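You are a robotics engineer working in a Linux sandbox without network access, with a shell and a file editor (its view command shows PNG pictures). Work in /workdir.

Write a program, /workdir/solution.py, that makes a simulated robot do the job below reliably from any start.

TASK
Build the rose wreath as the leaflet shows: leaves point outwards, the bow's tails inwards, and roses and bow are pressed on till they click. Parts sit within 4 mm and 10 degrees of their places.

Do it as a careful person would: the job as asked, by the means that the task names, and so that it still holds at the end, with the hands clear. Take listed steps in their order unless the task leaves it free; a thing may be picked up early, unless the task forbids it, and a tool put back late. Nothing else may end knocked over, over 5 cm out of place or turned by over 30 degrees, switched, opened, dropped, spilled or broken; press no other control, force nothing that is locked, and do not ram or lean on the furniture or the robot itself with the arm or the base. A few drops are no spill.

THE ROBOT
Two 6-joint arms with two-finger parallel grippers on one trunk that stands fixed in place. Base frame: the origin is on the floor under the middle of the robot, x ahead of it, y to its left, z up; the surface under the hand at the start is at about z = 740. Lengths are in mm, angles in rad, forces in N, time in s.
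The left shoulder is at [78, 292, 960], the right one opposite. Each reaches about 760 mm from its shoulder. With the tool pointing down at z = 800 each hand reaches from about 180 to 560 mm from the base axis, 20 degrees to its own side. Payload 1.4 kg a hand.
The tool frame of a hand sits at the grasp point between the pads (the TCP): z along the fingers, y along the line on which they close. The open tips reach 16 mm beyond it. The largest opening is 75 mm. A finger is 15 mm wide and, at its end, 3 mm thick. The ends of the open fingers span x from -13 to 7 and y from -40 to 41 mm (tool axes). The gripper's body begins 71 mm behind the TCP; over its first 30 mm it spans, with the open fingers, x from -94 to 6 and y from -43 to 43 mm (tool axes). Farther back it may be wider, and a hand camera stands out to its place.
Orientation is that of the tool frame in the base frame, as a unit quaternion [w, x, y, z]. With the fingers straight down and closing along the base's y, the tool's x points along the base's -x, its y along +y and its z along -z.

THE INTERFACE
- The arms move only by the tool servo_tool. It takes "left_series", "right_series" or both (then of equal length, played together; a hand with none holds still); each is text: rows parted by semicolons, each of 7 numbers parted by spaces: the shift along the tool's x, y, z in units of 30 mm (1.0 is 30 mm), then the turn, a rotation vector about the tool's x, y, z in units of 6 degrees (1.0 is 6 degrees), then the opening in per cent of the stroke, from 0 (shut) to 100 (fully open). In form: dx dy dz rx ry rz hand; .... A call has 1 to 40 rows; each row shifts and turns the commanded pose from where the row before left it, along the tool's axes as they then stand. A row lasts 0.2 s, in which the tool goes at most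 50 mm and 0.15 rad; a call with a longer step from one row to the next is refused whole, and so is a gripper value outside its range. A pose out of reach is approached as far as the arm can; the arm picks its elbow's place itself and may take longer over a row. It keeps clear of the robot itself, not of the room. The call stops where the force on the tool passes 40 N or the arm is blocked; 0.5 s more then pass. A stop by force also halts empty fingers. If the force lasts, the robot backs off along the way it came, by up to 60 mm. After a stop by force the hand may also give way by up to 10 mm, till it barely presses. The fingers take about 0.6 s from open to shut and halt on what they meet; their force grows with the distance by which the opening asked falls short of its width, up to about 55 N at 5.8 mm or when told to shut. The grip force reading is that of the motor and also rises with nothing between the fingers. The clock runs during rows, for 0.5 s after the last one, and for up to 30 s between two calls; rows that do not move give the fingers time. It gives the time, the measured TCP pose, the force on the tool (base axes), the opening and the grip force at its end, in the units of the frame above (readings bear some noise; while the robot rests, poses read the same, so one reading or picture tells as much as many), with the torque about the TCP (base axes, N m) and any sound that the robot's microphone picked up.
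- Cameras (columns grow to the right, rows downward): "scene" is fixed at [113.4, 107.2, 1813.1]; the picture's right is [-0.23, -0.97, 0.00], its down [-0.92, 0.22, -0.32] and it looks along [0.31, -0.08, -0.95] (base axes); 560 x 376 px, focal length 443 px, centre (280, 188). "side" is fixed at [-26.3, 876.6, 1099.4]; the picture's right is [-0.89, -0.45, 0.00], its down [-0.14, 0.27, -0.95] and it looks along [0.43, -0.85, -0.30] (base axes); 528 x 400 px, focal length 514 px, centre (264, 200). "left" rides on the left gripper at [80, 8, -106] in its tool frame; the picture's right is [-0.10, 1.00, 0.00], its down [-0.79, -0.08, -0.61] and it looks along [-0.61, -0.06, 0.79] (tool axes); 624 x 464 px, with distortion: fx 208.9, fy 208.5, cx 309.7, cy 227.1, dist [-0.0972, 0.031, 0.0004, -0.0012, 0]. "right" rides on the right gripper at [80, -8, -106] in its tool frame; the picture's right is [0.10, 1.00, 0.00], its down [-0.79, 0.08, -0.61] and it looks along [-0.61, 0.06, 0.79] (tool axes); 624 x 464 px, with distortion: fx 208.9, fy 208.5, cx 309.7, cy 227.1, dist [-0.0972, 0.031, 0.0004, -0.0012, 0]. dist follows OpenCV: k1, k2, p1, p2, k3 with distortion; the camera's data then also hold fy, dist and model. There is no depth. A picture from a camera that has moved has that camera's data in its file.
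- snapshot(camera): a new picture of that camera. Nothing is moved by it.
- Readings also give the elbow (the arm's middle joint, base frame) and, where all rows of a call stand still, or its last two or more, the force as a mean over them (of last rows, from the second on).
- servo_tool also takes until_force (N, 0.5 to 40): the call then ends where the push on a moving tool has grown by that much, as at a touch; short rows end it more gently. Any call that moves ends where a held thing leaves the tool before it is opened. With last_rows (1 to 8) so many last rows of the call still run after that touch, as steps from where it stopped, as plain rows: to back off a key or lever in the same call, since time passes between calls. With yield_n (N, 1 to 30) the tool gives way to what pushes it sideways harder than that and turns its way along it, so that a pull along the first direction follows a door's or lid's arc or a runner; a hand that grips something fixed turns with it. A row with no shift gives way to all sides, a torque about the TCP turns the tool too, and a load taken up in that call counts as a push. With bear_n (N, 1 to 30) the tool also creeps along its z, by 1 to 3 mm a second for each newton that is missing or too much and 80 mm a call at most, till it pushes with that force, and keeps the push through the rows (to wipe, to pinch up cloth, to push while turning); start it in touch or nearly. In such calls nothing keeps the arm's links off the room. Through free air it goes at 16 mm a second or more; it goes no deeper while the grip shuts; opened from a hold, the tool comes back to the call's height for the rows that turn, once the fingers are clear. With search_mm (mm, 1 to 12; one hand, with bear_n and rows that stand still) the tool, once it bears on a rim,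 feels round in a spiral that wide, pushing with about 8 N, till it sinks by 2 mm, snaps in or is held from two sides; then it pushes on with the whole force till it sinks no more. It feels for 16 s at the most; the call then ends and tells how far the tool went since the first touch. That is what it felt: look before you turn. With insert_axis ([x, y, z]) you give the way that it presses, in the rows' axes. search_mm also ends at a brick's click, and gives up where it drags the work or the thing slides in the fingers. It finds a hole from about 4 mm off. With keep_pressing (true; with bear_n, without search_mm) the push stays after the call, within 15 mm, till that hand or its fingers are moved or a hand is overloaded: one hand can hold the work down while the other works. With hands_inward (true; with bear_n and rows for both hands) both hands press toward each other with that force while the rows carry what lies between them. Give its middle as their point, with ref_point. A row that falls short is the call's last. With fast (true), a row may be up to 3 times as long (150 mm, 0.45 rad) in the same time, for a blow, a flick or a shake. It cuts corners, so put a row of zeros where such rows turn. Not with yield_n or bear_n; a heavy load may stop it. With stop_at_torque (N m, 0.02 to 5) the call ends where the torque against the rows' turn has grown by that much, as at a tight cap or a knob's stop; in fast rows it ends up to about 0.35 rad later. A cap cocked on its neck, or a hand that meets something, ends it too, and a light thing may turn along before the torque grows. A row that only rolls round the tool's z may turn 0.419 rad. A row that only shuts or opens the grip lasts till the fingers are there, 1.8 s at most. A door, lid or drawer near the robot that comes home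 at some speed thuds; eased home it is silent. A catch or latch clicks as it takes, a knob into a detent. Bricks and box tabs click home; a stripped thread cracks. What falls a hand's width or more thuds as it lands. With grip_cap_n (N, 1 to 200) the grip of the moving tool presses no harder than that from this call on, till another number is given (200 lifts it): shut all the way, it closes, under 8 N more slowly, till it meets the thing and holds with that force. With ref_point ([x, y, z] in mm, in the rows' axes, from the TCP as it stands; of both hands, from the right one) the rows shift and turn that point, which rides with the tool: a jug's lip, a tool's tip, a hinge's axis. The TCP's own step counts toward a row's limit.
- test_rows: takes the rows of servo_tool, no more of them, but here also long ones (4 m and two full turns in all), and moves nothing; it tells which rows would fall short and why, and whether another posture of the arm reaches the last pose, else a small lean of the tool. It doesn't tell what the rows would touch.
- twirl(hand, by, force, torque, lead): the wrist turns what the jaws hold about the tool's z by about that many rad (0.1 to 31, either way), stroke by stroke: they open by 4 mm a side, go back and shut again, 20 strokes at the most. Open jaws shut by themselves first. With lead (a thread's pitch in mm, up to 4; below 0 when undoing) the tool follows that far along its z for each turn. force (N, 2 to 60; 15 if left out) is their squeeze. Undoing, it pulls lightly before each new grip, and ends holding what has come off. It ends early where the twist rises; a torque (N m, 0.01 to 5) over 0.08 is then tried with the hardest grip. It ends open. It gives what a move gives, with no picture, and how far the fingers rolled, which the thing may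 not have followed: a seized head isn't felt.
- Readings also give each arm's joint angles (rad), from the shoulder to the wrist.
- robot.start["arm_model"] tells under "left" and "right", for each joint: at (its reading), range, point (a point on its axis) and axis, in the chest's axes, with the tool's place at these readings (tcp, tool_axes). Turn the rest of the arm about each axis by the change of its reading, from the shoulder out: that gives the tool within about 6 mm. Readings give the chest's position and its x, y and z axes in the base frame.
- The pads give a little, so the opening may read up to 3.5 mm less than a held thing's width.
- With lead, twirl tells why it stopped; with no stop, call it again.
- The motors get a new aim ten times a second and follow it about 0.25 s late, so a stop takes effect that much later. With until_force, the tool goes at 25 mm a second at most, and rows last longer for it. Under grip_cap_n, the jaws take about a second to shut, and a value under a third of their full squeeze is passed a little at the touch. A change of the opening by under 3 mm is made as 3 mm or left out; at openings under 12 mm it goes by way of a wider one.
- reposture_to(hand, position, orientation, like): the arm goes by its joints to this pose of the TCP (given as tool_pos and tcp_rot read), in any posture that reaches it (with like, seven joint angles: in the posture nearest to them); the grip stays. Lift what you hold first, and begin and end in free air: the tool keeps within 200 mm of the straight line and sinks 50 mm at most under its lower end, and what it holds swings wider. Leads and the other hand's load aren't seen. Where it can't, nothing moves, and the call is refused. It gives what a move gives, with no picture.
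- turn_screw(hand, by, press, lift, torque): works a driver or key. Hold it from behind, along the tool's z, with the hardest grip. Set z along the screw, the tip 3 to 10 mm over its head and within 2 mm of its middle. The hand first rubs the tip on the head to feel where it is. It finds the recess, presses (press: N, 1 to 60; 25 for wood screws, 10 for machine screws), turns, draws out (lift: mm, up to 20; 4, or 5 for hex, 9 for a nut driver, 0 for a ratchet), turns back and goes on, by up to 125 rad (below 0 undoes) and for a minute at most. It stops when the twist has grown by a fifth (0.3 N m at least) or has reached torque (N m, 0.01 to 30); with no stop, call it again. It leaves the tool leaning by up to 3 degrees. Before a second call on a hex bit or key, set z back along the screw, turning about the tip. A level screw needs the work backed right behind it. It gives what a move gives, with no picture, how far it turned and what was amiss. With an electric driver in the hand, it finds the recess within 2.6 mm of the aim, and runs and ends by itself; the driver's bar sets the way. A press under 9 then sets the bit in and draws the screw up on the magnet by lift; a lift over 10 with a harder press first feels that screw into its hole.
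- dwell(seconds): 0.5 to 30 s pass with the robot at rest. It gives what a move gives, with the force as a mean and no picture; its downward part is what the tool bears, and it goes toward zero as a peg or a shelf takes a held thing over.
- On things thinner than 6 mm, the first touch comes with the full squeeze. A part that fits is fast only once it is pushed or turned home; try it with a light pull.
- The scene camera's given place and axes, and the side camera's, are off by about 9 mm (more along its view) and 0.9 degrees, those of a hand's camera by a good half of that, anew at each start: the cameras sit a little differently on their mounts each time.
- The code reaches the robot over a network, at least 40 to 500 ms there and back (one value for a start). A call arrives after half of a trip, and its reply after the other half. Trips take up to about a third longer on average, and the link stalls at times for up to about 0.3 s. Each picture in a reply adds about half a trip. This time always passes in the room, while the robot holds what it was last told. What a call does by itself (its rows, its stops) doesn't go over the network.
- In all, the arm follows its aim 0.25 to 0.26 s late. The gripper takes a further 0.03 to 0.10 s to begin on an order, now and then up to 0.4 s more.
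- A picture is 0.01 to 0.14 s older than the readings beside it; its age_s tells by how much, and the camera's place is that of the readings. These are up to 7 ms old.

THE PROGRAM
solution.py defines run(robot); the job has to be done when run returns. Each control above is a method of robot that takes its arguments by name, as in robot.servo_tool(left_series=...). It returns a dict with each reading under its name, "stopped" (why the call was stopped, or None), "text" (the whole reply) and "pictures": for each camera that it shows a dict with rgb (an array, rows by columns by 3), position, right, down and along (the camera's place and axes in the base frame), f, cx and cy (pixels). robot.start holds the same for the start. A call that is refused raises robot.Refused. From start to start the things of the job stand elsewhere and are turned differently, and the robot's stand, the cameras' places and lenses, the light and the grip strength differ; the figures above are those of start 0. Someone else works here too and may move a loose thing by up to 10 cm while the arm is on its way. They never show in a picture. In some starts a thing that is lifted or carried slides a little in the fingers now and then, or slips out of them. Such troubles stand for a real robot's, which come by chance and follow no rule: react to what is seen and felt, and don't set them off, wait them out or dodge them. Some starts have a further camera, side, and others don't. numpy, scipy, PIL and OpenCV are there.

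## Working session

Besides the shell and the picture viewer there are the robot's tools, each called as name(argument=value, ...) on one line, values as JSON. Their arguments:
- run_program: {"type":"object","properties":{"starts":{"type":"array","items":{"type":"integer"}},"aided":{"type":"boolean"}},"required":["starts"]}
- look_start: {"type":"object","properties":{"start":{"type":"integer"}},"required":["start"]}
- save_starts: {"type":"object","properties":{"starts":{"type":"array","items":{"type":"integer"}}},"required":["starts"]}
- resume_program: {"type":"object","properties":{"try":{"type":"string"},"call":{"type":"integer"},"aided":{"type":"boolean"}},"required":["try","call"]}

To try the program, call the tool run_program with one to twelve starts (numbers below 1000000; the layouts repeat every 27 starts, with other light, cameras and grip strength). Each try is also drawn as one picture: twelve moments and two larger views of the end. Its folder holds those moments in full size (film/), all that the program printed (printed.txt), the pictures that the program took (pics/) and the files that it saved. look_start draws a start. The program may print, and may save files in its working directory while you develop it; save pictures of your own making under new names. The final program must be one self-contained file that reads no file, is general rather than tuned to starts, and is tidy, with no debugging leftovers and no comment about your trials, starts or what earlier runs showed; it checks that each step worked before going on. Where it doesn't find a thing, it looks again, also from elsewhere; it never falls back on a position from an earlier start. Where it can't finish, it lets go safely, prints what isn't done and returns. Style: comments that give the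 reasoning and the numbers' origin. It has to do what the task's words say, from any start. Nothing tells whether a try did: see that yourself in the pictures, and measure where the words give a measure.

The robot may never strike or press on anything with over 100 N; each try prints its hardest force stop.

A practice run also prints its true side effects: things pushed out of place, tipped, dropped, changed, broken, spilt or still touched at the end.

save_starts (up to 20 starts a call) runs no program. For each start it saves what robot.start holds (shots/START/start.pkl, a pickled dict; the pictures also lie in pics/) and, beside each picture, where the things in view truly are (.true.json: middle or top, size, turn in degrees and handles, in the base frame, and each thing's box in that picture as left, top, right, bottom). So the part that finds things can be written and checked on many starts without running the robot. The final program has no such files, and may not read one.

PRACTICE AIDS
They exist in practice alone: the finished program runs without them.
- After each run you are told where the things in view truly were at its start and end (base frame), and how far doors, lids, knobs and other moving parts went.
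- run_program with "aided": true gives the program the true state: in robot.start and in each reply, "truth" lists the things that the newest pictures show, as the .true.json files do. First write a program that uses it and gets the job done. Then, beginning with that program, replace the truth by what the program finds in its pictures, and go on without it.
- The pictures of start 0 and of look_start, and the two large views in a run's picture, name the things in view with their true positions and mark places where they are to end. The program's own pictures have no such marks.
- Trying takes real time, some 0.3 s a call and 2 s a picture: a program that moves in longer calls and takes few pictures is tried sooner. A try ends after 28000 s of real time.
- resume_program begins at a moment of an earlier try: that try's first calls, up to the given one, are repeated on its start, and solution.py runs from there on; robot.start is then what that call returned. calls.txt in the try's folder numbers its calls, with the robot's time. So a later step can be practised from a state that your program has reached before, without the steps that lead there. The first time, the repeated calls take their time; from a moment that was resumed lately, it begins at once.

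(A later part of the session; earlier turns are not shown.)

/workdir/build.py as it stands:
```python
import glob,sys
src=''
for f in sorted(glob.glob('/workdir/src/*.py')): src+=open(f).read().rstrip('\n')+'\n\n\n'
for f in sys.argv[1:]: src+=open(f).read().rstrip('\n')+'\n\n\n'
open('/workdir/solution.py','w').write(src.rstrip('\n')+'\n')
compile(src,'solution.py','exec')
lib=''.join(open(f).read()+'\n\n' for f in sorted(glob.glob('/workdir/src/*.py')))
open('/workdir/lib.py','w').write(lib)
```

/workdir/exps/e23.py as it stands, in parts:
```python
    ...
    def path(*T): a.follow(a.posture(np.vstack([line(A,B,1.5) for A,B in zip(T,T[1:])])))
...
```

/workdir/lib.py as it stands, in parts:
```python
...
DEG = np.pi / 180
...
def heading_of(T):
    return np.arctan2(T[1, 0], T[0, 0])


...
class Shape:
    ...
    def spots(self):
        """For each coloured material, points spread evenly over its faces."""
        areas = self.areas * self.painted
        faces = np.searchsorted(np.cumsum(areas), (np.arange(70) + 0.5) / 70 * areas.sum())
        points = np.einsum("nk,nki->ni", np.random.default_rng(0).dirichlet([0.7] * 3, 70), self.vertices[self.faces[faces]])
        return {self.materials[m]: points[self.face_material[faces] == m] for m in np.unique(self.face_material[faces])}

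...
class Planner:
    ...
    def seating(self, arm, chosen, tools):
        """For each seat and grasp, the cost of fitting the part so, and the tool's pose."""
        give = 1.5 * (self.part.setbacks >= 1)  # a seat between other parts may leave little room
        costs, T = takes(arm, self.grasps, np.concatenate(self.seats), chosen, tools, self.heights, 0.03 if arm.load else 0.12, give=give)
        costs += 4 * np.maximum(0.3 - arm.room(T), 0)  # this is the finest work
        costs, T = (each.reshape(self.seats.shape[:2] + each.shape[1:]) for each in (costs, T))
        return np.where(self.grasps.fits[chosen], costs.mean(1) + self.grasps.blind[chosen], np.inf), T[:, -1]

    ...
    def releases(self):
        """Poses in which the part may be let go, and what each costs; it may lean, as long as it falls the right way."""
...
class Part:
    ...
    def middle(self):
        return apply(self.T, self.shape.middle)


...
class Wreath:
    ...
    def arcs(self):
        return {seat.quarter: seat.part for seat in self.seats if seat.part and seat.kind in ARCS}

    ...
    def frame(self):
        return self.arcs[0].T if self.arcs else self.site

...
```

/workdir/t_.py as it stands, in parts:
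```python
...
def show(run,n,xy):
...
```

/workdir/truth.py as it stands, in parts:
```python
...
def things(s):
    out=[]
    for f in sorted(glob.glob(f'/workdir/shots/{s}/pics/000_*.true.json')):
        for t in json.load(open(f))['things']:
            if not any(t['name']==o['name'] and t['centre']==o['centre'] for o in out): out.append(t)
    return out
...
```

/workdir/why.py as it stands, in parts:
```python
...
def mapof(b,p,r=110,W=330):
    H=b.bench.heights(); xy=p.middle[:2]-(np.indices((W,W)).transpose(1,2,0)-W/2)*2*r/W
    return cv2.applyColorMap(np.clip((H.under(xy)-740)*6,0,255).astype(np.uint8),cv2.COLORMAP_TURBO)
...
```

```bash
cd /workdir && cat src/i_wreath.py src/j_fitting.py; cat t_.py check.py exps/dev.py
```

```text
# ---------------------------------------------------------------- the wreath

# The leaves' tips reach to 133 mm from the ring's middle; more is cleared, as the ring slides while it is built.
WREATH_RADIUS, PLACE_RADIUS = 135.0, 146.0
# The middles of the dovetail (towards the quarter before) and of the socket (towards the next one), on an arc.
# A joint can be pulled 2 mm apart; they coincide when it is half way.
JOINTS = {way: pose(rot_z(45 * way * DEG), [*polar(RING_MID, 45 * way, 0.5 * way - 6), 0]) for way in (-1, 1)}
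JOINT_PLAY = loose([0.4, 0.7, 0.3], [0.01, 0.01, 0.02])


class Seat:
    """Where one part belongs: its quarter of the ring, counted anticlockwise from the loop, and its pose on that arc."""

    def __init__(self, kind, quarter, radius=None, degrees=0.0):
        self.kind, self.quarter, self.degrees, self.part = kind, quarter, degrees, None
        self.local = np.eye(4) if radius is None else pose(rot_z(degrees * DEG), [*polar(radius, degrees), RING_TOP])


def leaflet():
    """The leaflet's steps.  A leaf's x points outwards; so does the bow's, which turns its tails inwards."""
    plain = (1, 2, 3)
    return {"the looped arc": [Seat("looped", 0)],
            "the two side arcs": [Seat("plain", 1), Seat("plain", 3)],
            "the last arc": [Seat("plain", 2)],
            "the five leaves": [Seat("leaf", 0, SLOT_RADIUS, angle) for angle in SLOTS["looped"]]
            + [Seat("leaf", quarter, SLOT_RADIUS) for quarter in plain],
            "the orange roses": [Seat("orange", quarter, RING_MID, PEGS["plain"][0]) for quarter in plain],
            "the white roses": [Seat("white", quarter, RING_MID, PEGS["plain"][1]) for quarter in plain],
            "the bow": [Seat("bow", 0, RING_MID)]}


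def flattened(T):
    return lying([*T[:2, 3], heading_of(T)])


def sharp_edged(points):
    """On a dressed arc, the petals' outline is less exact than the rest."""
    return np.where(points[:, 2] > PEG_TOP + 0.1, 0.3, 1)


def distances(part, places):
    """How near a part comes to each of some places on the table."""
    return np.linalg.norm(apply(part.T, part.shape.sparse)[:, None, :2] - places, axis=2).min(0)


class Wreath:
    """What has been built so far, and where it lies."""

    def __init__(self, bench):
        self.bench, self.steps, self.site = bench, leaflet(), None
        self.seats = sum(self.steps.values(), [])

    @property
    def arcs(self):
        return {seat.quarter: seat.part for seat in self.seats if seat.part and seat.kind in ARCS}

    @property
    def frame(self):
        return self.arcs[0].T if self.arcs else self.site

    def undone(self):
        return [name for name, seats in self.steps.items() if not all(seat.part for seat in seats)]

    def neighbours(self, quarter):
        return {way: self.arcs[(quarter + way) % 4] for way in (-1, 1) if (quarter + way) % 4 in self.arcs}

    def place(self, seat):
        """A seat's pose; that of an arc follows from its neighbours."""
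        if seat.kind not in ARCS and seat.quarter in self.arcs:
            return self.arcs[seat.quarter].T @ seat.local
        options = [arc.T @ JOINTS[-way] @ inv(JOINTS[way]) for way, arc in self.neighbours(seat.quarter).items()]
        options = options or [self.frame @ pose(rot_z(seat.quarter * np.pi / 2))]
        return between(options[0], options[-1], 0.5) @ seat.local

    def holds(self, seat, T):
        """Whether a part with this pose sits in a seat, with some of the allowed 4 mm and 10 degrees to spare."""
        middle, place = pose(None, SHAPES[seat.kind].middle), self.place(seat)
        if seat.kind == "looped":  # it may lie anywhere near the place that was chosen
            return gap(T, flattened(T))[1] < 3 * DEG and abs((T @ middle)[2, 3] - TABLE - middle[2, 3]) < 3.2 and gap(T, place)[0] < 12
        distance, angle = gap(T @ middle, place @ middle)
        say("    holds", seat.kind, seat.quarter, (inv(place @ middle) @ T @ middle)[:3, 3], rotvec((inv(place) @ T)[:3, :3]) / DEG)  #DEV
        return distance < 3.2 and (tilt_of(T) if seat.kind in ROSES else angle) < 8 * DEG

    def fill(self, seat, part):
        T = part.T
        seat.part, part.seat, part.host = part, seat, None if seat.kind in ARCS else self.arcs[seat.quarter]
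        part.T = flattened(T) if seat.kind in ARCS else T

    def empty(self, seat):
        part, T = seat.part, seat.part.T
        seat.part = part.seat = part.host = None
        part.T = T

    def choose_site(self):
        """A place between the boards, well within both arms' reach, from which few parts have to be cleared away."""
        boards = self.bench.calibration.boards
        places = grid(boards[:, 0].mean() + np.arange(-50, 71, 10), np.arange(boards[1, 1], boards[0, 1], 6))
        # A finger at the ring's outside needs 119 mm from its middle.
        costs = 0.5 * np.maximum(119 - self.bench.ground.room(places, TABLE), 0) + np.linalg.norm(places - [390, 40], axis=1) / 50
        for part in self.bench.parts:
            costs += (part.kind != "looped") * (distances(part, places) < PLACE_RADIUS) * (1 + 2 * part.setbacks)
        self.site = lying([*places[costs.argmin()], 0])

    def fit_ring(self, views, part, T, spread, reaches, expected):
        """Fit a part and the arcs together; gives the part's guess, the arcs' poses and the share of their outline that is found.

        The last camera is taken as exact, so that everything comes out as that arm reckons, whatever its small errors."""
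        bench, middle = self.bench, self.frame[:3, 3]
        arcs = {quarter: arc for quarter, arc in self.arcs.items() if arc is not part}
        roses = [seat for seat in self.seats if seat.kind in ROSES and seat.part not in (None, part)]
        views = [view.behind(bench.around(middle, part, *arcs.values(), *(seat.part for seat in roses), radius=240)) for view in views]
        ring = [(dressed(arc.kind, tuple((seat.kind, seat.degrees) for seat in roses if seat.quarter == quarter)), arc.T) for quarter, arc in arcs.items()]
        # One arc on another makes no edge to go by.
        hiding = ring if part.kind in ARCS else [(seat.part.shape, seat.part.T) for seat in roses]
        guesses = [Guess(part.shape, T, spread, [view.behind(hiding) for view in views], expected=expected)]
        for number, (shape, known) in enumerate(ring):
            others = [view.behind([(part.shape, T)] + ring[:number] + ring[number + 1:]) for view in views]
            guesses.append(Guess(shape, flattened(known), loose([4, 4, 1.5], [0.005, 0.005, 0.04]), others, middle, sharp_edged))
        numbers = {quarter: number + 1 for number, quarter in enumerate(arcs)}
        ties = [(numbers[k], numbers[(k + 1) % 4], JOINTS[1], JOINTS[-1], JOINT_PLAY) for k in numbers if (k + 1) % 4 in numbers]
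        fit(guesses, reaches, [loose(2, 0.004)] * (len(views) - 1) + [loose(0.01, 1e-5)], ties)
        share = sum(guess.met.sum() for guess in guesses[1:]) / max(sum(guess.shown.sum() for guess in guesses[1:]), 10) if arcs else 1
        moved = [twist(arc.T, guess.T, arc.middle)[[0, 1, 2]].round(1) for arc, guess in zip(arcs.values(), guesses[1:])]  #DEV
        say("    measure", (twist(T, guesses[0].T, apply(T, part.shape.middle)) / ([1] * 3 + [DEG] * 3)), guesses[0].met.round(), guesses[0].shown.round(), "ring %.2f" % share, *moved)  #DEV
        mark(guesses[0].views, "measure", (part.kind, guesses[0].T), *[(arc.kind, guess.T) for arc, guess in zip(arcs.values(), guesses[1:])])  #DEV
        return guesses[0], {arc: guess.T for arc, guess in zip(arcs.values(), guesses[1:])}, share

    def shift(self, poses, move=np.eye(4)):
        for arc, T in poses.items():
            arc.T = move @ T

    def measure(self, views, part, T, spread, reaches, expected=None):
        """Measure a part against the ring, and bring the ring up to date, also where it has slid as a whole."""
        best, known = self.fit_ring(views, part, T, spread, reaches, expected), {arc: arc.T for arc in self.arcs.values()}
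        if best[2] < 0.5:
            for move in self.slides([view.behind([(part.shape, T)]) for view in views]):
                self.shift(known, move)
                best = max(best, self.fit_ring(views, part, T, spread, ROUGH, expected), key=lambda fitted: fitted[2])
            self.shift(known)
        if best[2] < 0.4:
            raise Trouble("the wreath is not seen")
        self.shift(best[1])
        return best[0]

    def slides(self, views):
        """Moves that the wreath may have made, going by its colours; these tell little of its turn."""
        middle, rng = self.frame[:3, 3], np.random.default_rng()
        best, spread = np.zeros((1, 3)), np.array([50, 50, 0.2])
        for blur in (8, 5, 3, 1.5, 0):
            trials = best[rng.integers(len(best), size=1500)] + rng.normal(size=(1500, 3)) * spread
            R = Rotation.from_rotvec(np.outer(trials[:, 2], UP)).as_matrix()
            moves = stack(R, middle - R @ middle + trials * [1, 1, 0])
            scores = sum(cover(seat.part.shape, views, middle, blur)(moves @ seat.part.T) for seat in self.seats if seat.part)
            best, spread = trials[np.argsort(0.2 * np.abs(trials[:, 2]) - scores)[:10]], spread / 2.5
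        return [nudge(np.eye(4), np.r_[best[0, :2], 0, 0, 0, best[0, 2] + turn * DEG], middle) for turn in (0, -5, 5, -10, 10)]

    def confirm(self, seat, part, views):
        """Whether some pictures show a part in a seat; the first fit may only serve to find the ring."""
        for _ in range(2):
            guess = self.measure(views, part, self.place(seat), loose(2, 0.06), ROUGH)
            if guess.best_share > 0.35 and self.holds(seat, guess.T):
                part.T = flattened(guess.T) if part.kind in ARCS else guess.T
                return True
        return False
# ---------------------------------------------------------------- fitting one part

def slip(arm, size):
    """The covariance of a held part's move: it mostly slides between the pads, or turns about the line on which they close."""
    M = freedoms(arm.tool @ pose(None, [0, 0, 8]), apply(arm.tool @ arm.hold, arm.load.shape.middle))
    return M @ loose([size, size / 2, size], np.array([0.03, 0.06, 0.03]) * size) @ M.T


def held_pose(arm, views):
    """The held part's guess; if it is not where it was in the fingers, other poses are tried."""
    shape, expected, best = arm.load.shape, arm.tool @ arm.anchor, None
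    for attempt, move in enumerate(np.random.default_rng().multivariate_normal(np.zeros(6), slip(arm, 4.5), 30)):
        T = nudge(expected, move, apply(expected, shape.middle)) if attempt else arm.tool @ arm.hold
        guess = Guess(shape, T, slip(arm, 4 if attempt else 1.5), views, expected=expected)
        fit([guess], ROUGH)
        guess.worth = guess.share * guess.met.sum() * (1 if attempt else 1.25)  # a slip needs clear evidence
        best = max(best or guess, guess, key=lambda each: each.worth)
        if attempt in (0, 10, 20) and best.best_share > (0.6 if attempt == 0 else 0.5):
            break
    say("    held", attempt, twist(arm.tool @ arm.hold, best.T, apply(best.T, shape.middle)) / ([1] * 3 + [DEG] * 3), best.met.round(), best.shown.round())  #DEV
    mark(views, "held %.2f" % best.share, (arm.load.kind, best.T))  #DEV
    return best


def screened(ways, point, screens):
    """For each direction, whether one of some points stands in the way of seeing a point from there."""
    along = ways @ (screens - point).T
    return ((along > 0) & (((screens - point) ** 2).sum(1) - along ** 2 < 4.5 ** 2)).any(1)


def offsets(count, spacing):
    """Aims for one attempt after another: the middle twice, then a spiral round it."""
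    numbers = np.maximum(np.arange(count) - 1, 0)
    return spacing * np.sqrt(numbers)[:, None] * np.c_[np.cos(2.4 * numbers), np.sin(2.4 * numbers), 0 * numbers]


def leaf_tilt(side, share=1.0):
    """A leaf goes in with its blades raised and one side down, so that a corner of its tab leads."""
    return rot_y(-20 * DEG * share) @ rot_x(20 * DEG * share * side)


class Fitting:
    """Brings a held part into its seat.  The arm can place it to a millimetre or so, which the fits only just allow;
    so both cameras measure it against the ring before each attempt, and its depth afterwards tells whether it went in."""

    def __init__(self, wreath, arm, seat):
        self.wreath, self.bench, self.arm, self.seat = wreath, wreath.bench, arm, seat
        self.part, self.witness = arm.load, None

    @property
    def now(self):
        return self.arm.tool @ self.arm.hold

    def go(self, T, within=None, step=4.0, touching=False):
        self.arm.go(T @ inv(self.arm.hold), within, step, touching)

    def arrive(self, T, points):
        """Carry the part to a pose over its seat, and have the other hand's camera watch some points of it from the side."""
        bench, arm, shape = self.bench, self.arm, self.part.shape
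        bench.travel(arm, T @ inv(arm.hold))
        body = shape.sparse[np.linalg.norm(shape.sparse[:, None] - points, axis=2).min(1) > 16]
        screens = np.vstack([apply(T, body), apply(arm.tool, hand_shape(round(arm.width)).sparse)])
        watched, seated = apply(T, points), apply(self.wreath.place(self.seat), points)
        own = unit((arm.tool @ arm.eye)[:3, 3] - seated.mean(0))

        def wish(ways):
            return 2.5 * ((ways @ own) ** 2 + np.abs(ways[:, 2] - 0.5) + 2 * np.mean([screened(ways, point, screens) for point in watched], 0))

        with contextlib.suppress(Trouble):  # one camera will do if it must
            self.witness = bench.stand(np.vstack([seated + 8 * UP, seated + 28 * UP]), wish, [bench.other(arm)], (215, 265, 320, 390))
        say("   witness", *(np.round(x, 1) for x in (bench.last if self.witness else [])), "own", own)  #DEV
        self.gauge(1.5, ROUGH)
        arm.anchor = arm.hold

    def views(self):
        return [self.bench.snap(arm) for arm in (self.witness, self.arm) if arm]

    def gauge(self, doubt=0.7, reaches=FINE):
        """Measure the ring, and the part in the fingers, where it may have slid from its anchor by so many mm.

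        Were the anchor moved each time, the part would creep along whichever way the pictures tell the least of."""
        arm, views, place = self.arm, self.views(), self.wreath.place(self.seat)
        guess = self.wreath.measure(views, self.part, self.now, slip(arm, doubt), reaches, arm.tool @ arm.anchor)
        if gap(place, self.wreath.place(self.seat))[0] > 20:
            raise Trouble("the wreath has been moved")
        slipped = guess.surprise > 3.5
        if guess.best_share < 0.45:
            T = held_pose(arm, guess.views).T
            slipped = gap(T, guess.T)[0] > 2
            guess = self.wreath.measure(views, self.part, T, slip(arm, 1.5), ROUGH) if slipped else guess
        if guess.best_share < 0.3:
            raise Trouble("the %s is not seen in the fingers" % NAMES[self.part.kind])
        arm.hold = inv(arm.tool) @ guess.T
        say("      off anchor", twist(arm.tool @ arm.anchor, guess.T, guess.pivot) / ([1] * 3 + [DEG] * 3), "%.1f" % guess.surprise, slipped)  #DEV
        if slipped:
            arm.anchor = arm.hold

    def lower(self, target, point, above, below):
        """Sink a point of the part through its place in a pose, from some mm above to some mm below; target gives that pose."""
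        arm = self.arm

        def miss():
            """Sideways from the way down, and in height."""
            way, offset = arm.swoop(apply(self.now, point)), apply(self.now, point) - apply(target(), point)
            return np.linalg.norm(offset - way * offset[2] / way[2]), offset[2]

        def start(height):
            way = arm.swoop(apply(target(), point))
            return shifted(target(), way * height / way[2]) @ inv(arm.hold)

        arm.go(start(above + 1), 1.2, 4)
        self.gauge()
        arm.go(start(above), 0.6, 4, done=lambda: miss()[0] < 0.45 and -0.8 < miss()[1] - above < 2 and arm.near(start(above), 2))
        say("   over %.1f %.1f" % miss())  #DEV
        arm.sink(apply(self.now, point), miss()[1] + below)

    # ---- arcs

    def arc_pose(self, heights, pinned, offset):
        """The pose with its two joints at these heights over their places, one of them exactly over its own."""
        place, neighbours = self.wreath.place(self.seat), self.wreath.neighbours(self.seat.quarter)
        ends = {way: (neighbours[way].T @ JOINTS[-way] if way in neighbours else place @ JOINTS[way])[:3, 3] + heights[way] * UP for way in JOINTS}
        chord, own = unit(ends[1] - ends[-1]), (JOINTS[1] - JOINTS[-1])[:3, 3]
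        R = rot_z(np.arctan2(chord[1], chord[0])) @ rot_y(-np.arcsin(chord[2])) @ rot_z(-np.arctan2(own[1], own[0]))
        return pose(R, ends[pinned] + offset - R @ JOINTS[pinned][:3, 3])

    def join_arc(self):
        """Lower the arc half way into one joint after the other, then right down.  An end that waits is kept clear by a tilt."""
        ways = waiting = list(self.wreath.neighbours(self.seat.quarter))
        joint = lambda way: self.wreath.neighbours(self.seat.quarter)[way].T @ JOINTS[-way]
        height = lambda way: (self.now @ JOINTS[way] - joint(way))[2, 3] - RING_TOP
        self.arrive(shifted(self.wreath.place(self.seat), 28 * UP), np.array([JOINTS[way][:3, 3] + RING_TOP * UP for way in ways]))
        for offset in offsets(5 + 4 * len(ways), 0.6):
            way = waiting[0]
            offset = offset - 0.5 * way * joint(way)[:3, 1]  # the dovetail is chamfered, but the arcs' ends are not
            heights = {way: RING_TOP - 0.5, -way: RING_TOP + (8 if -way in waiting else -8 if -way in ways else -0.5)}
            self.lower(lambda: self.arc_pose(heights, way, offset), JOINTS[way][:3, 3], 2.7, 5.3)
            self.gauge(1.0, ROUGH)
            say("   arc down", way, offset[:2], *[(inv(joint(w)) @ self.now @ JOINTS[w])[:3, 3] for w in ways], self.arm.force)  #DEV
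            if -3.3 < height(way) < -1.6:  # on top of its neighbour it stays higher than this
                self.arm.sink((self.now @ JOINTS[way])[:3, 3], 4)
                self.gauge(1.0, ROUGH)
                say("   arc more", *[(inv(joint(w)) @ self.now @ JOINTS[w])[:3, 3] for w in ways], self.arm.force)  #DEV
            waiting = [each for each in ways if height(each) > -3.3]
            if not waiting:
                return self.go(self.arc_pose({-1: -1, 1: -1}, way, 0), step=2, touching=True)
        raise Trouble("the arc does not go into its joint")

    # ---- leaves

    def plant_leaf(self, side):
        """The tab has only half a millimetre of play.  Tilted, its lowest corner finds the slot from 1.5 mm off,
        slides down into the slot's own corner and sinks by 3 mm; only then is it raised upright."""
        arm, mirror = self.arm, np.array([1, side, 1])
        corner, slot_corner = np.array([-1.2, -2.95 * side, -TAB]), np.array([-1.75, -3.55 * side, 0])

        def at(x, y, z, share=1.0):
            R = leaf_tilt(side, share)
            return self.wreath.place(self.seat) @ pose(R, slot_corner + mirror * [x, y, z] - R @ corner)

        def where():
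            return (apply(inv(self.wreath.place(self.seat)) @ self.now, corner) - slot_corner) * mirror

        def push(force, *poses, onset=-1.0):
            """More than some 4 N would turn the leaf in the fingers; much more than 1 N sideways would drag it out again."""
            path = np.vstack([line(A @ inv(arm.hold), B @ inv(arm.hold), 0.8) for A, B in zip((self.now,) + poses, poses)])
            strain = arm.strain(apply(self.now, corner), self.wreath.place(self.seat)[:3, :3] @ (mirror * force))
            arm.follow(arm.posture(path) + np.outer(ramp(np.arange(1, len(path) + 1) / len(path), onset, onset + 0.5), strain), touching=True)
            self.gauge(1.0, ROUGH)
            say("   leaf", force, where())  #DEV
            return where()

        self.arrive(at(2, 3.6, 18), np.array([[0, 0, -8.0], [0, 0, -2]]))
        for aim in offsets(10, 0.8) + [1.5, 2.1, -0.5]:
            self.lower(lambda: at(*aim), corner, 3, 3)
            x, y, z = where()
            say("   leaf over", aim[:2], where())  #DEV
            for force in (0.45, 0.8, 1.2):
                if -2.6 < z < 0.2 + 2 * (force < 0.5) and -1 < x < 3.8:
                    x, y, z = push([-0.45, -force, -1.8], at(x - 0.5, y - 1.5, z - 1.5))
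            if z < -1.5:
                x, y, z = push([-0.2, -0.2, -2], *(at(x - 0.25 * k, y - 0.25 * k, z - 0.7 * k, 1 - k / 3) for k in (1, 2, 3)))
            for force in (1, 1.5, 2, 2.5):
                if -9 < z < -3:
                    x, y, z = push([0, 0, -force], at(x, y, -TAB - 1, 0), onset=0.5)
            if z < -7:
                return
            self.go(shifted(self.now, (5 - z) * UP))
        raise Trouble("the leaf does not go into its slot")

    # ---- roses and bow

    def press_on(self, T):
        """Set the socket on the peg, where it sinks to a detent 2 mm short of home, and press till it clicks."""
        host = self.wreath.arcs[self.seat.quarter]
        local = inv(host.T) @ T
        at = lambda offset: shifted(host.T @ local, offset)
        height = lambda: (self.now - at(0))[2, 3]
        self.arrive(at(40 * UP), np.array([[0, 0, 3.0]]))  # from this height the hand's own camera still sees the peg
        self.arm.clicked = False
        for offset in offsets(10, 0.8):
            self.lower(lambda: at(offset + 6.5 * UP), np.zeros(3), 3.5, 4.5)
            say("   peg down", offset[:2], (self.now - at(0))[:3, 3], self.arm.force)  #DEV
            if 4.5 < height() < 6:  # on top of the peg it stays at 7 mm; this may be the socket's mouth
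                self.arm.press(self.now[:3, 3], (6,))
                say("   peg pushed", (self.now - at(0))[:3, 3])  #DEV
            if height() <= 4.5:
                self.arm.press(self.now[:3, 3], (8, 14, 20, 26, 32))
            if self.arm.clicked:
                return
        raise Trouble("the %s does not click on" % NAMES[self.part.kind])
from why import *
import time
def show(run,n,xy):
    b=state(run,n) if n else last_state(run); p=min([p for p in b.bench.parts if not p.seat],key=lambda p:np.linalg.norm(p.middle[:2]-xy))
    for a in b.bench.arms: a.load=None
    b.obstacle=None
    ways,pl=b.planner(p,True); t=time.time(); cost,arm,g,T=pl.plan(); G=pl.grasps; more=''
    if arm:
        c,_,U,seat=pl.deliver(arm,np.array([g]),G.held[[g]],np.zeros(1)); P=U@inv(G.held[g].astype(float)); more='%s g%d/%.1f lean %.0f -> %s %s yaw %.0f tilt %.0f'%(arm.side,G.grip[g],G.costs[g],180-tilt_of(T)/DEG,seat,P[:3,3].round(),heading_of(P)/DEG,tilt_of(P)/DEG)
    print(run,n,p.kind,p.middle.round(),'T%.0f yaw %.0f'%(tilt_of(p.T)/DEG,heading_of(p.T)/DEG),'seats',sorted({w[0].quarter for w in ways}),'spots',len(pl.spots),'%.1f (%.1fs)'%(cost,time.time()-t),more or why(b,p))
    return b,p,pl
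if __name__=='__main__':
    for a in (('051_start7',1021,[556,-234]),('051_start7',1049,[556,-234]),('051_start7',1164,[378,-49]),('051_start7',1280,[688,-129]),('051_start5',0,[577,-96]),('051_start4',0,[735,-133])): show(*a)
# check.py RUN... : found parts vs truth, and the planner's first cost for each loose part
from seen import *
import truth,time,re
def last_state(run):
    return state(run,max(int(re.findall(r'\d+',os.path.basename(f))[0]) for f in glob.glob(f'/workdir/runs/{run}/state*.pkl')))
def first_state(run):
    return state(run,min(int(re.findall(r'\d+',os.path.basename(f))[0]) for f in glob.glob(f'/workdir/runs/{run}/state*.pkl')))
def cal_views(run,b,count=19):
    snaps=[int(l.split()[0]) for l in open(f'/workdir/runs/{run}/calls.txt') if 'snapshot' in l]
    files=sorted(glob.glob(f'/workdir/runs/{run}/pics/*.png'),key=lambda f:int(os.path.basename(f).split('_')[0]))[-len(snaps):]
    bench=b.bench; views=[View(picture(run,snaps[0]),bench.scene_pose,*bench.tints['scene'])]
    for c,f in list(zip(snaps,files))[1:count]:
        p=picture(run,c); arm=bench.arms['right' in f]; v=View(p,None,*bench.tints[arm.side]); v.arm,v.width=arm,75
        v.q=arm.kin.inverse(camera_pose(p)@inv(arm.mount))
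        v.slack=next((s[2] for s in bench.calibration.sights if np.abs(s[1]-v.q).max()<1e-3),np.zeros(6))
        bench.calibration.place(v); views.append(v)
    return views
def remapped(run):
    b=first_state(run)
    if run<'050':
        b.bench.ground=map_table(cal_views(run,b,19 if run>'049' else 17),b.bench.calibration.boards)
        for arm in b.bench.arms:
            under=b.bench.ground.within(arm.parking[:3,3],200); b.bench.ground.top[under]=np.minimum(b.bench.ground.top,np.maximum(Heights().top,arm.parking[2,3]-60))[under]
    b.wreath=Wreath(b.bench); b.wreath.choose_site(); return b
if __name__=='__main__':
  for run in sys.argv[1:]:
    b=remapped(run); s=int(run.split('start')[1])%27; tr=[t for t in truth.things(s) if re.search('arc|leaf s|rose|bow',t['name'])]
    out=[]
    for t in tr:
        p=min(b.bench.parts,key=lambda p:np.linalg.norm(p.middle[:2]-t['centre'][:2]))
        if np.linalg.norm(p.middle[:2]-t['centre'][:2])>25: out.append('MISSED %s %s T%d'%(t['name'],t['centre'],t['tilt']))
        elif abs(tilt_of(p.T)/DEG-t['tilt'])>12: out.append('TILT %s %s %d/%d'%(p.kind,t['centre'],tilt_of(p.T)/DEG,t['tilt']))
    for p in b.bench.parts:
        cost,arm,g,T=b.planner(p,True)[1].plan()
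        if cost>5.5: out.append('%s(%d,%d)T%d=%.1f'%(p.kind,*p.middle[:2],tilt_of(p.T)/DEG,cost)+('' if arm is None else ' g%d/%.1f r%.2f'%(grasps_of(p.kind).grip[g],grasps_of(p.kind).costs[g],arm.room(T))))
    print(run,b.wreath.site[:2,3].round(),'; '.join(out),flush=True)
import pickle,time,os,json,traceback,resource
np.set_printoptions(precision=1,suppress=True,linewidth=250)
class Counted:
    def __init__(s,r,n=0): s.r,s.n,s.start,s.Refused,s.truth=r,n,r.start,r.Refused,r.start.get('truth')
    def __getattr__(s,name):
        f=getattr(s.r,name)
        def g(**k):
            s.n+=1; r=f(**k)
            if r.get('truth'): s.truth=r['truth']
            odd=[l for l in r['text'].split('\n') if l and not re.match(r'clock|chest|stops so far|.* joints allow a turn|(left|right)_(tool_pos|tcp_rot|ft_force|ft_torque|width|grip_force|joint angles|elbow|mean force):',l)]
            if odd and name!='snapshot': say('  !!',str(odd)[:300])
            return r
        return g
ROBOT=None
def say(*a):
    with open('log.txt','a') as f: print('%4d'%ROBOT.n,*a,file=f)
def note(b,view,reply): view.picture['call']=ROBOT.n; view.picture['cam']=view.arm.side
def mark(views,tag,*items):
    with open('marks.pkl','ab') as f:
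        for v in views:
            if 'call' in v.picture: pickle.dump(dict(call=v.picture['call'],cam=v.picture['cam'],T=v.T,hidden=cv2.imencode('.png',v.hidden)[1],wood=v.wood,board=v.board,tag=tag,items=[i for i in items if i[0]]),f)
class Pk(pickle.Pickler):
    def persistent_id(s,o):
        if o is ROBOT: return 'robot'
        if isinstance(o,Shape): return 'S'+next(k for k in SHAPES if SHAPES[k] is o)
        if isinstance(o,type) and o.__module__==__name__: return 'C'+o.__name__
class Un(pickle.Unpickler):
    def persistent_load(s,p): return ROBOT if p=='robot' else SHAPES[p[1:]] if p[0]=='S' else globals()[p[1:]]
def checkpoint(b):
    import gzip
    b.bench.ground.grown={}
    with gzip.open('state%d.pkl'%ROBOT.n,'wb',1) as f: Pk(f).dump(b)
    say('--- cpu %.0f real %.0f mem %d'%(time.process_time(),time.time()-T0,resource.getrusage(0).ru_maxrss/1024))
def restore(path):
    import gzip
    b=Un(gzip.open(path,'rb')).load()
    for a in b.bench.arms:
        b.bench.ground.top[:54]=888
        if a.load: grasps_of(a.load.kind).opening(np.array([a.grasp]))
    return b
T0=time.time(); RESUME=None; STOP=None
def run(robot):
    global ROBOT
    cv2.setNumThreads(1)
    ROBOT=Counted(robot,RESUME[1] if RESUME else 0)
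    try:
        if RESUME: b=restore('/workdir/runs/%s/state%d.pkl'%RESUME)
        else: b=Builder(ROBOT); b.survey(); say('missing',b.bench.missing())
        if STOP:
            adv=Builder.advance; Builder.advance=lambda s:not STOP(s) and adv(s)
        b.build(); checkpoint(b)
        if not STOP: b.finish()
    except SystemExit: pass
    except Exception: print(traceback.format_exc()[-300:]); say(traceback.format_exc())
```

```bash
cd /workdir && export OMP_NUM_THREADS=1 && cat why.py && python3 build.py exps/dev.py exps/x.py && time python3 t_.py; cat src/fa_find.py | sed -n 1,60p
```

```text
from check import *
def why(b,p):
    g=grasps_of(p.kind); H=b.bench.heights(p); out=[]
    for arm in b.bench.arms:
        T=(p.T@g.turns[:,None]@g.tools).reshape(-1,4,4).astype(np.float32); n=np.tile(np.arange(len(g.tools)),len(g.turns))
        e=np.isfinite(effort(arm,T,g.widths[n],-0.04)); T,n=T[e],n[e]
        if not len(n): continue
        o=g.opening(n); ok=np.isfinite(o); T,n,o=T[ok],n[ok],o[ok]
        h=np.isfinite(hindrance(T,o,g.widths[n],H,0)); h2=np.isfinite(hindrance(T,o,g.widths[n],H,1.1))
        for k in np.unique(g.grip[n]):
            m=g.grip[n]==k; out.append('%s g%d %d/%d/%d %s'%(arm.side[0],k,m.sum(),(h&m).sum(),(h2&m).sum(),'%.1f'%g.costs[n[h2&m]].min() if (h2&m).any() else ''))
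    return '; '.join(out)
def mapof(b,p,r=110,W=330):
    H=b.bench.heights(); xy=p.middle[:2]-(np.indices((W,W)).transpose(1,2,0)-W/2)*2*r/W
    return cv2.applyColorMap(np.clip((H.under(xy)-740)*6,0,255).astype(np.uint8),cv2.COLORMAP_TURBO)
if __name__=='__main__':
    ims=[]
    for a in sys.argv[1:]:
        run,x,y=a.split(','); b=remapped(run); p=min(b.bench.parts,key=lambda p:np.linalg.norm(p.middle[:2]-[int(x),int(y)]))
        print(a,why(b,p)); ims.append(mapof(b,p))
    montage(ims,'tmp/a.png',4)
051_start7 1021 leaf [ 557. -234.  757.] T34 yaw -59 seats [0, 1, 3] spots 14 16.1 (0.9s) right g0/0.1 lean 4 -> None [ 544. -219.  764.] yaw -60 tilt 34
051_start7 1049 leaf [ 557. -235.  759.] T34 yaw -59 seats [0, 1, 3] spots 14 17.0 (0.6s) right g0/0.1 lean 11 -> None [ 544. -219.  764.] yaw -60 tilt 34
051_start7 1164 leaf [378. -49. 742.] T34 yaw 5 seats [0, 1, 3] spots 14 15.3 (1.1s) left g0/0.2 lean 4 -> None [518. 283. 764.] yaw 90 tilt 34
051_start7 1280 leaf [ 689. -130.  746.] T34 yaw -150 seats [0, 3] spots 14 16.6 (0.5s) right g0/0.6 lean 49 -> None [695. -69. 750.] yaw 180 tilt 34
051_start5 0 leaf [ 586. -100.  755.] T167 yaw 62 seats [1] spots 14 inf (0.3s) l g1 10/0/0 ; l g2 133/0/0 ; l g4 1/0/0 ; r g0 109/0/0 ; r g1 448/0/0 ; r g2 765/0/2 6.6
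051_start4 0 leaf [648. -99. 749.] T61 yaw 30 seats [0, 1] spots 14 18.8 (0.6s) right g4/2.0 lean 45 -> None [ 646. -100.  750.] yaw 60 tilt 61
# ---------------------------------------------------------------- finding the parts

ARCS, ROSES = ("looped", "plain"), ("orange", "white")
NAMES = {"looped": "looped arc", "plain": "plain arc", "leaf": "leaf", "orange": "orange rose", "white": "white rose", "bow": "bow"}
FOUND, SURE = 0.53, 0.63  # qualities of a find: the right part and pose get 0.55 to 0.9, anything else less
STOCK = {"looped": 1, "plain": 3, "bow": 1, "orange": 3, "white": 3, "leaf": 5}
# The tilts, in degrees about its x and y, in which a part stays on a flat top or (the leaf, upright) in a slot.
RESTS = {"looped": [(0, 0)], "plain": [(0, 0)], "bow": [(0, 0)], "leaf": [(0, 34), (0, 34), (0, 0), (61, 1), (-61, 1), (0, -167)],
         **dict.fromkeys(ROSES, [(0, 0), (0, 64), (0, 180)])}


def slotted(shape, T):
    """Only a slot keeps a leaf upright."""
    return (shape is SHAPES["leaf"]) & (T[..., 2, 2] > 0.98)


def resting(shape, R, places, ground):
    """Poses with these turns, their middles over these places, lowered onto the ground."""
    T = stack(R, at_height(places, 0)) @ pose(None, -shape.middle)
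    world = spread_out(T, shape.sparse)
    T[:, 2, 3] += np.where(slotted(shape, T), ground.under(T[:, :3, 3]) - T[:, 2, 3], (ground.under(world) - world[..., 2]).max(1))
    return T


def best_views(views, point, count):
    """The pictures that show a point largest, and from different sides."""
    views = [view for view in views if view.sees(point + circle(12, 0, 4))[1].all()]
    offsets = np.array([view.T[:3, 3] - point for view in views]).reshape(-1, 3)
    worth, chosen = np.array([view.focal[0] for view in views]) / np.linalg.norm(offsets, axis=1), []
    for _ in range(min(count, len(views))):
        chosen.append(worth.argmax())
        worth *= ramp(np.linalg.norm(unit(offsets) - unit(offsets[chosen[-1]]), axis=1), -0.2, 0.7)
        worth[chosen] = 0
    return [views[i] for i in chosen]


def cover(shape, views, point, blur):
    """A function that rates many poses at once, in pictures blurred by so many mm.

    Half is for the shape lying on its colours, and half for their ending where it does, in twelve directions."""
    (corners, inward), ways, layers = shape.corners, circle(1, 0)[:, :2].astype(np.float32), []
    for view in views:
        scale = view.focal[0] / np.linalg.norm(view.T[:3, 3] - point)
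        either = np.max([view.paint(name) for name in shape.spots], 0)
        # One piece of a thing may hide another, so any of its colours counts for something; hidden pixels tell nothing.
        images = [either] + [cv2.addWeighted(either, 0.6, view.paint(name), 0.4, 0) for name in shape.spots]
        images = [cv2.GaussianBlur(np.where(view.hidden, np.uint8(110), image), (0, 0), max(0.3, blur * scale)) for image in images]
        layers.append((view, images, ways * ((1 + blur) * scale + 0.7)))

    def score(T):
        total = 0
        for view, (either, *images), steps in layers:
            local = inv(view.T) @ T
            total += sum(sample(image, view.pixels(spread_out(local, points))).sum(1) for image, points in zip(images, shape.spots.values())) / 70
            pixels = view.pixels(spread_out(local, corners)).astype(np.float32)
            last = (ways @ pixels.transpose(0, 2, 1)).argmax(2)
            ends = np.take_along_axis(pixels, last[..., None], 1)
            within = view.pixels((corners + (3 + blur) * inward)[last] @ local[:, :3, :3].transpose(0, 2, 1) + local[:, None, :3, 3])
            total += (np.maximum(sample(either, ends - steps), sample(either, within)) - sample(either, ends + steps)).mean(1)
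        return total / (2 * 255 * len(views))
real	0m5.178s
user	0m4.969s
sys	0m0.184s
```

```bash
cd /workdir && export OMP_NUM_THREADS=1 && cat > tmp/t2.py <<'E'
import sys; sys.path.insert(0,'/workdir')
from t_ import *
b,p,pl=show('051_start7',1021,[556,-234])
print('site',b.wreath.frame[:3,3].round(),heading_of(b.wreath.frame)/DEG, [a.kin.foot for a in b.bench.arms])
g=pl.grasps
ways=b.ways(p)
for w in ways: print(w[0].quarter,w[0].degrees,w[1],w[2][-1][:3,3].round(),round(heading_of(w[2][-1])/DEG))
plain=np.flatnonzero(g.fits&(g.costs<0.55)&(g.tools[:,2,2]<0.1)); print(len(plain))
for arm in b.bench.arms:
    c=pl.seating(arm,plain,g.held[plain])[0]
    print(arm.side,[(np.isfinite(r).sum(),r.min().round(1)) for r in c])
    rest=c.min(0)
    ok=np.isfinite(rest)
    print(np.c_[g.tools[plain[ok]][:,:3,2],g.tools[plain[ok]][:,:3,0],rest[ok]].round(2)[:12])
print(pl.spots.round(1))
print(len(pl.releases[1]), np.sort(pl.releases[1])[:10])
print([(q.kind,q.middle.round()) for q in b.bench.parts if not q.seat])
cv2.imwrite('tmp/a.png',mapof(b,b.wreath.arcs[0],450,700))
E
python3 tmp/t2.py
```

```text
051_start7 1021 leaf [ 557. -234.  757.] T34 yaw -59 seats [0, 1, 3] spots 14 16.1 (0.9s) right g0/0.1 lean 4 -> None [ 544. -219.  764.] yaw -60 tilt 34
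site [515.  67. 741.] 16.16836762458201 [array([ 59.9, 300. ]), array([  59.9, -300. ])]
0 -28.2 -1 [601.  49. 754.] -12
0 -28.2 1 [601.  49. 754.] -12
0 28.2 -1 [578. 128. 754.] 44
0 28.2 1 [578. 128. 754.] 44
1 0.0 -1 [491. 152. 754.] 106
1 0.0 1 [491. 152. 754.] 106
3 0.0 -1 [539. -17. 754.] -74
3 0.0 1 [539. -17. 754.] -74
150
left [(np.int64(0), np.float64(inf)), (np.int64(0), np.float64(inf)), (np.int64(0), np.float64(inf)), (np.int64(0), np.float64(inf)), (np.int64(34), np.float64(0.1)), (np.int64(6), np.float64(0.5)), (np.int64(0), np.float64(inf)), (np.int64(0), np.float64(inf))]
[[ 0.13  0.   -0.99  0.99  0.    0.13  0.23]
 [ 0.    0.   -1.    1.    0.    0.    0.12]
 [-0.13  0.   -0.99  0.99  0.   -0.13  0.09]
 [-0.26  0.   -0.97  0.97  0.   -0.26  0.09]
 [-0.38  0.   -0.92  0.92  0.   -0.38  0.13]
 [-0.5   0.   -0.87 -0.87  0.    0.5   0.96]
 [-0.5   0.   -0.87  0.87  0.   -0.5   0.2 ]
 [-0.61  0.   -0.79 -0.79  0.    0.61  0.76]
 [-0.61  0.   -0.79  0.79  0.   -0.61  0.3 ]
 [-0.71  0.   -0.71  0.71  0.   -0.71  0.43]
 [-0.79  0.   -0.61  0.61  0.   -0.79  0.58]
 [ 0.13  0.   -0.99  0.99  0.    0.13  0.24]]
right [(np.int64(0), np.float64(inf)), (np.int64(0), np.float64(inf)), (np.int64(0), np.float64(inf)), (np.int64(0), np.float64(inf)), (np.int64(0), np.float64(inf)), (np.int64(0), np.float64(inf)), (np.int64(0), np.float64(inf)), (np.int64(0), np.float64(inf))]
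[]
[[ 686.4  -56.6    0.5]
 [ 686.4  195.4    0.5]
 [ 518.4  303.4    0.6]
 [ 446.4  303.4    0.6]
 [ 590.4  303.4    0.6]
 [ 686.4 -128.6    0.7]
 [ 710.4   15.4    0.7]
 [ 482.4  363.4    0.7]
 [ 554.4  363.4    0.7]
 [ 554.4 -236.6    0.8]
 [ 734.4 -176.6    0.8]
 [ 710.4  351.4    0.9]
 [ 710.4   87.4    0.9]
 [ 698.4 -248.6    0.9]]
840 [14.47 14.48 14.52 14.54 14.55 14.57 14.58 14.58 14.6  14.61]
[('bow', array([334., 118., 754.])), ('orange', array([378., 194., 758.])), ('orange', array([ 468., -224.,  770.])), ('orange', array([ 606., -347.,  761.])), ('white', array([ 426., -163.,  772.])), ('white', array([ 334., -192.,  756.])), ('white', array([ 450., -392.,  755.])), ('leaf', array([378., -49., 742.])), ('leaf', array([ 557., -234.,  757.])), ('leaf', array([ 636., -188.,  742.])), ('leaf', array([ 521., -152.,  758.]))]
```

View /workdir/tmp/a.png

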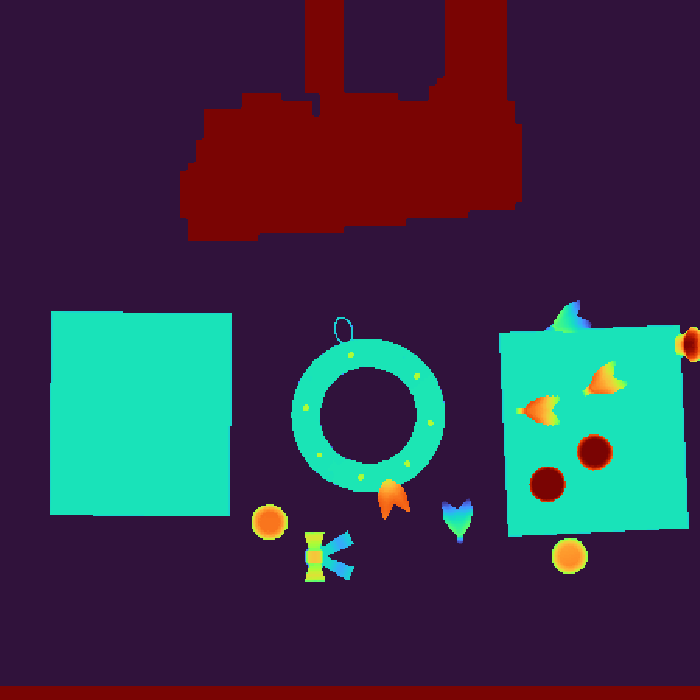

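```bash
cd /workdir && export OMP_NUM_THREADS=1 && cat truth.py | head -30; python3 - <<'E'
import truth,re
for s in range(27):
    t=truth.things(s)
    bs=[x for x in t if 'board' in x['name'] or 'tray' in x['name']]
    print(s,[(x['name'],x['centre']) for x in bs])
    if s==0: print([x['name'] for x in t])
    if s>2: break
E
ls runs | tr '\n' ' '
```

```text
import json,glob,sys
def things(s):
    out=[]
    for f in sorted(glob.glob(f'/workdir/shots/{s}/pics/000_*.true.json')):
        for t in json.load(open(f))['things']:
            if not any(t['name']==o['name'] and t['centre']==o['centre'] for o in out): out.append(t)
    return out
if __name__=='__main__':
    for s in map(int,sys.argv[1:]):
        print(s)
        for t in sorted(things(s),key=lambda t:t['name']): print('  ',t['name'],t['centre'],t['yaw'],t['tilt'],{k:v for k,v in t.items() if k not in('name','centre','yaw','tilt','box','size','foot_top_z')} or '')
0 []
['looped wreath arc', 'plain wreath arc', 'plain wreath arc', 'plain wreath arc', 'leaf sprig', 'leaf sprig', 'leaf sprig', 'leaf sprig', 'leaf sprig', 'wreath rose', 'wreath rose', 'wreath rose', 'wreath rose', 'wreath rose', 'wreath rose', 'satin bow']
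1 []
2 []
3 []
003_start0 004_start0 005_start0 005_start1 006_start1 007_start0 007_start21 007_start4 008_start0 009_start0 010_start0 010_start21 011_start0 012_start0 012_start8 013_start0 014_start0 015_start0 016_start0 017_start0 019_start0 020_start0 021_start0 022_start0 023_start0 024_start0 025_start0 026_start0 027_start0 028_start0 029_start0 030_start0 031_start0 032_start0 033_start0 034_start0 035_start0 036_start0 036_start1 036_start2 037_start0 038_start0 039_start0 040_start0 041_start0 042_start0 043_start0 044_start0 045_start0 046_start0 047_start0 048_start1 048_start3 048_start5 048_start7 048_start9 049_start10 049_start2 049_start4 049_start6 049_start7 049_start8 050_start10 050_start2 050_start21 050_start4 050_start6 050_start7 051_start10 051_start2 051_start3 051_start4 051_start5 051_start7 052_start3 052_start7 053_start5 053_start7 054_start3 054_start5 054_start7 
```

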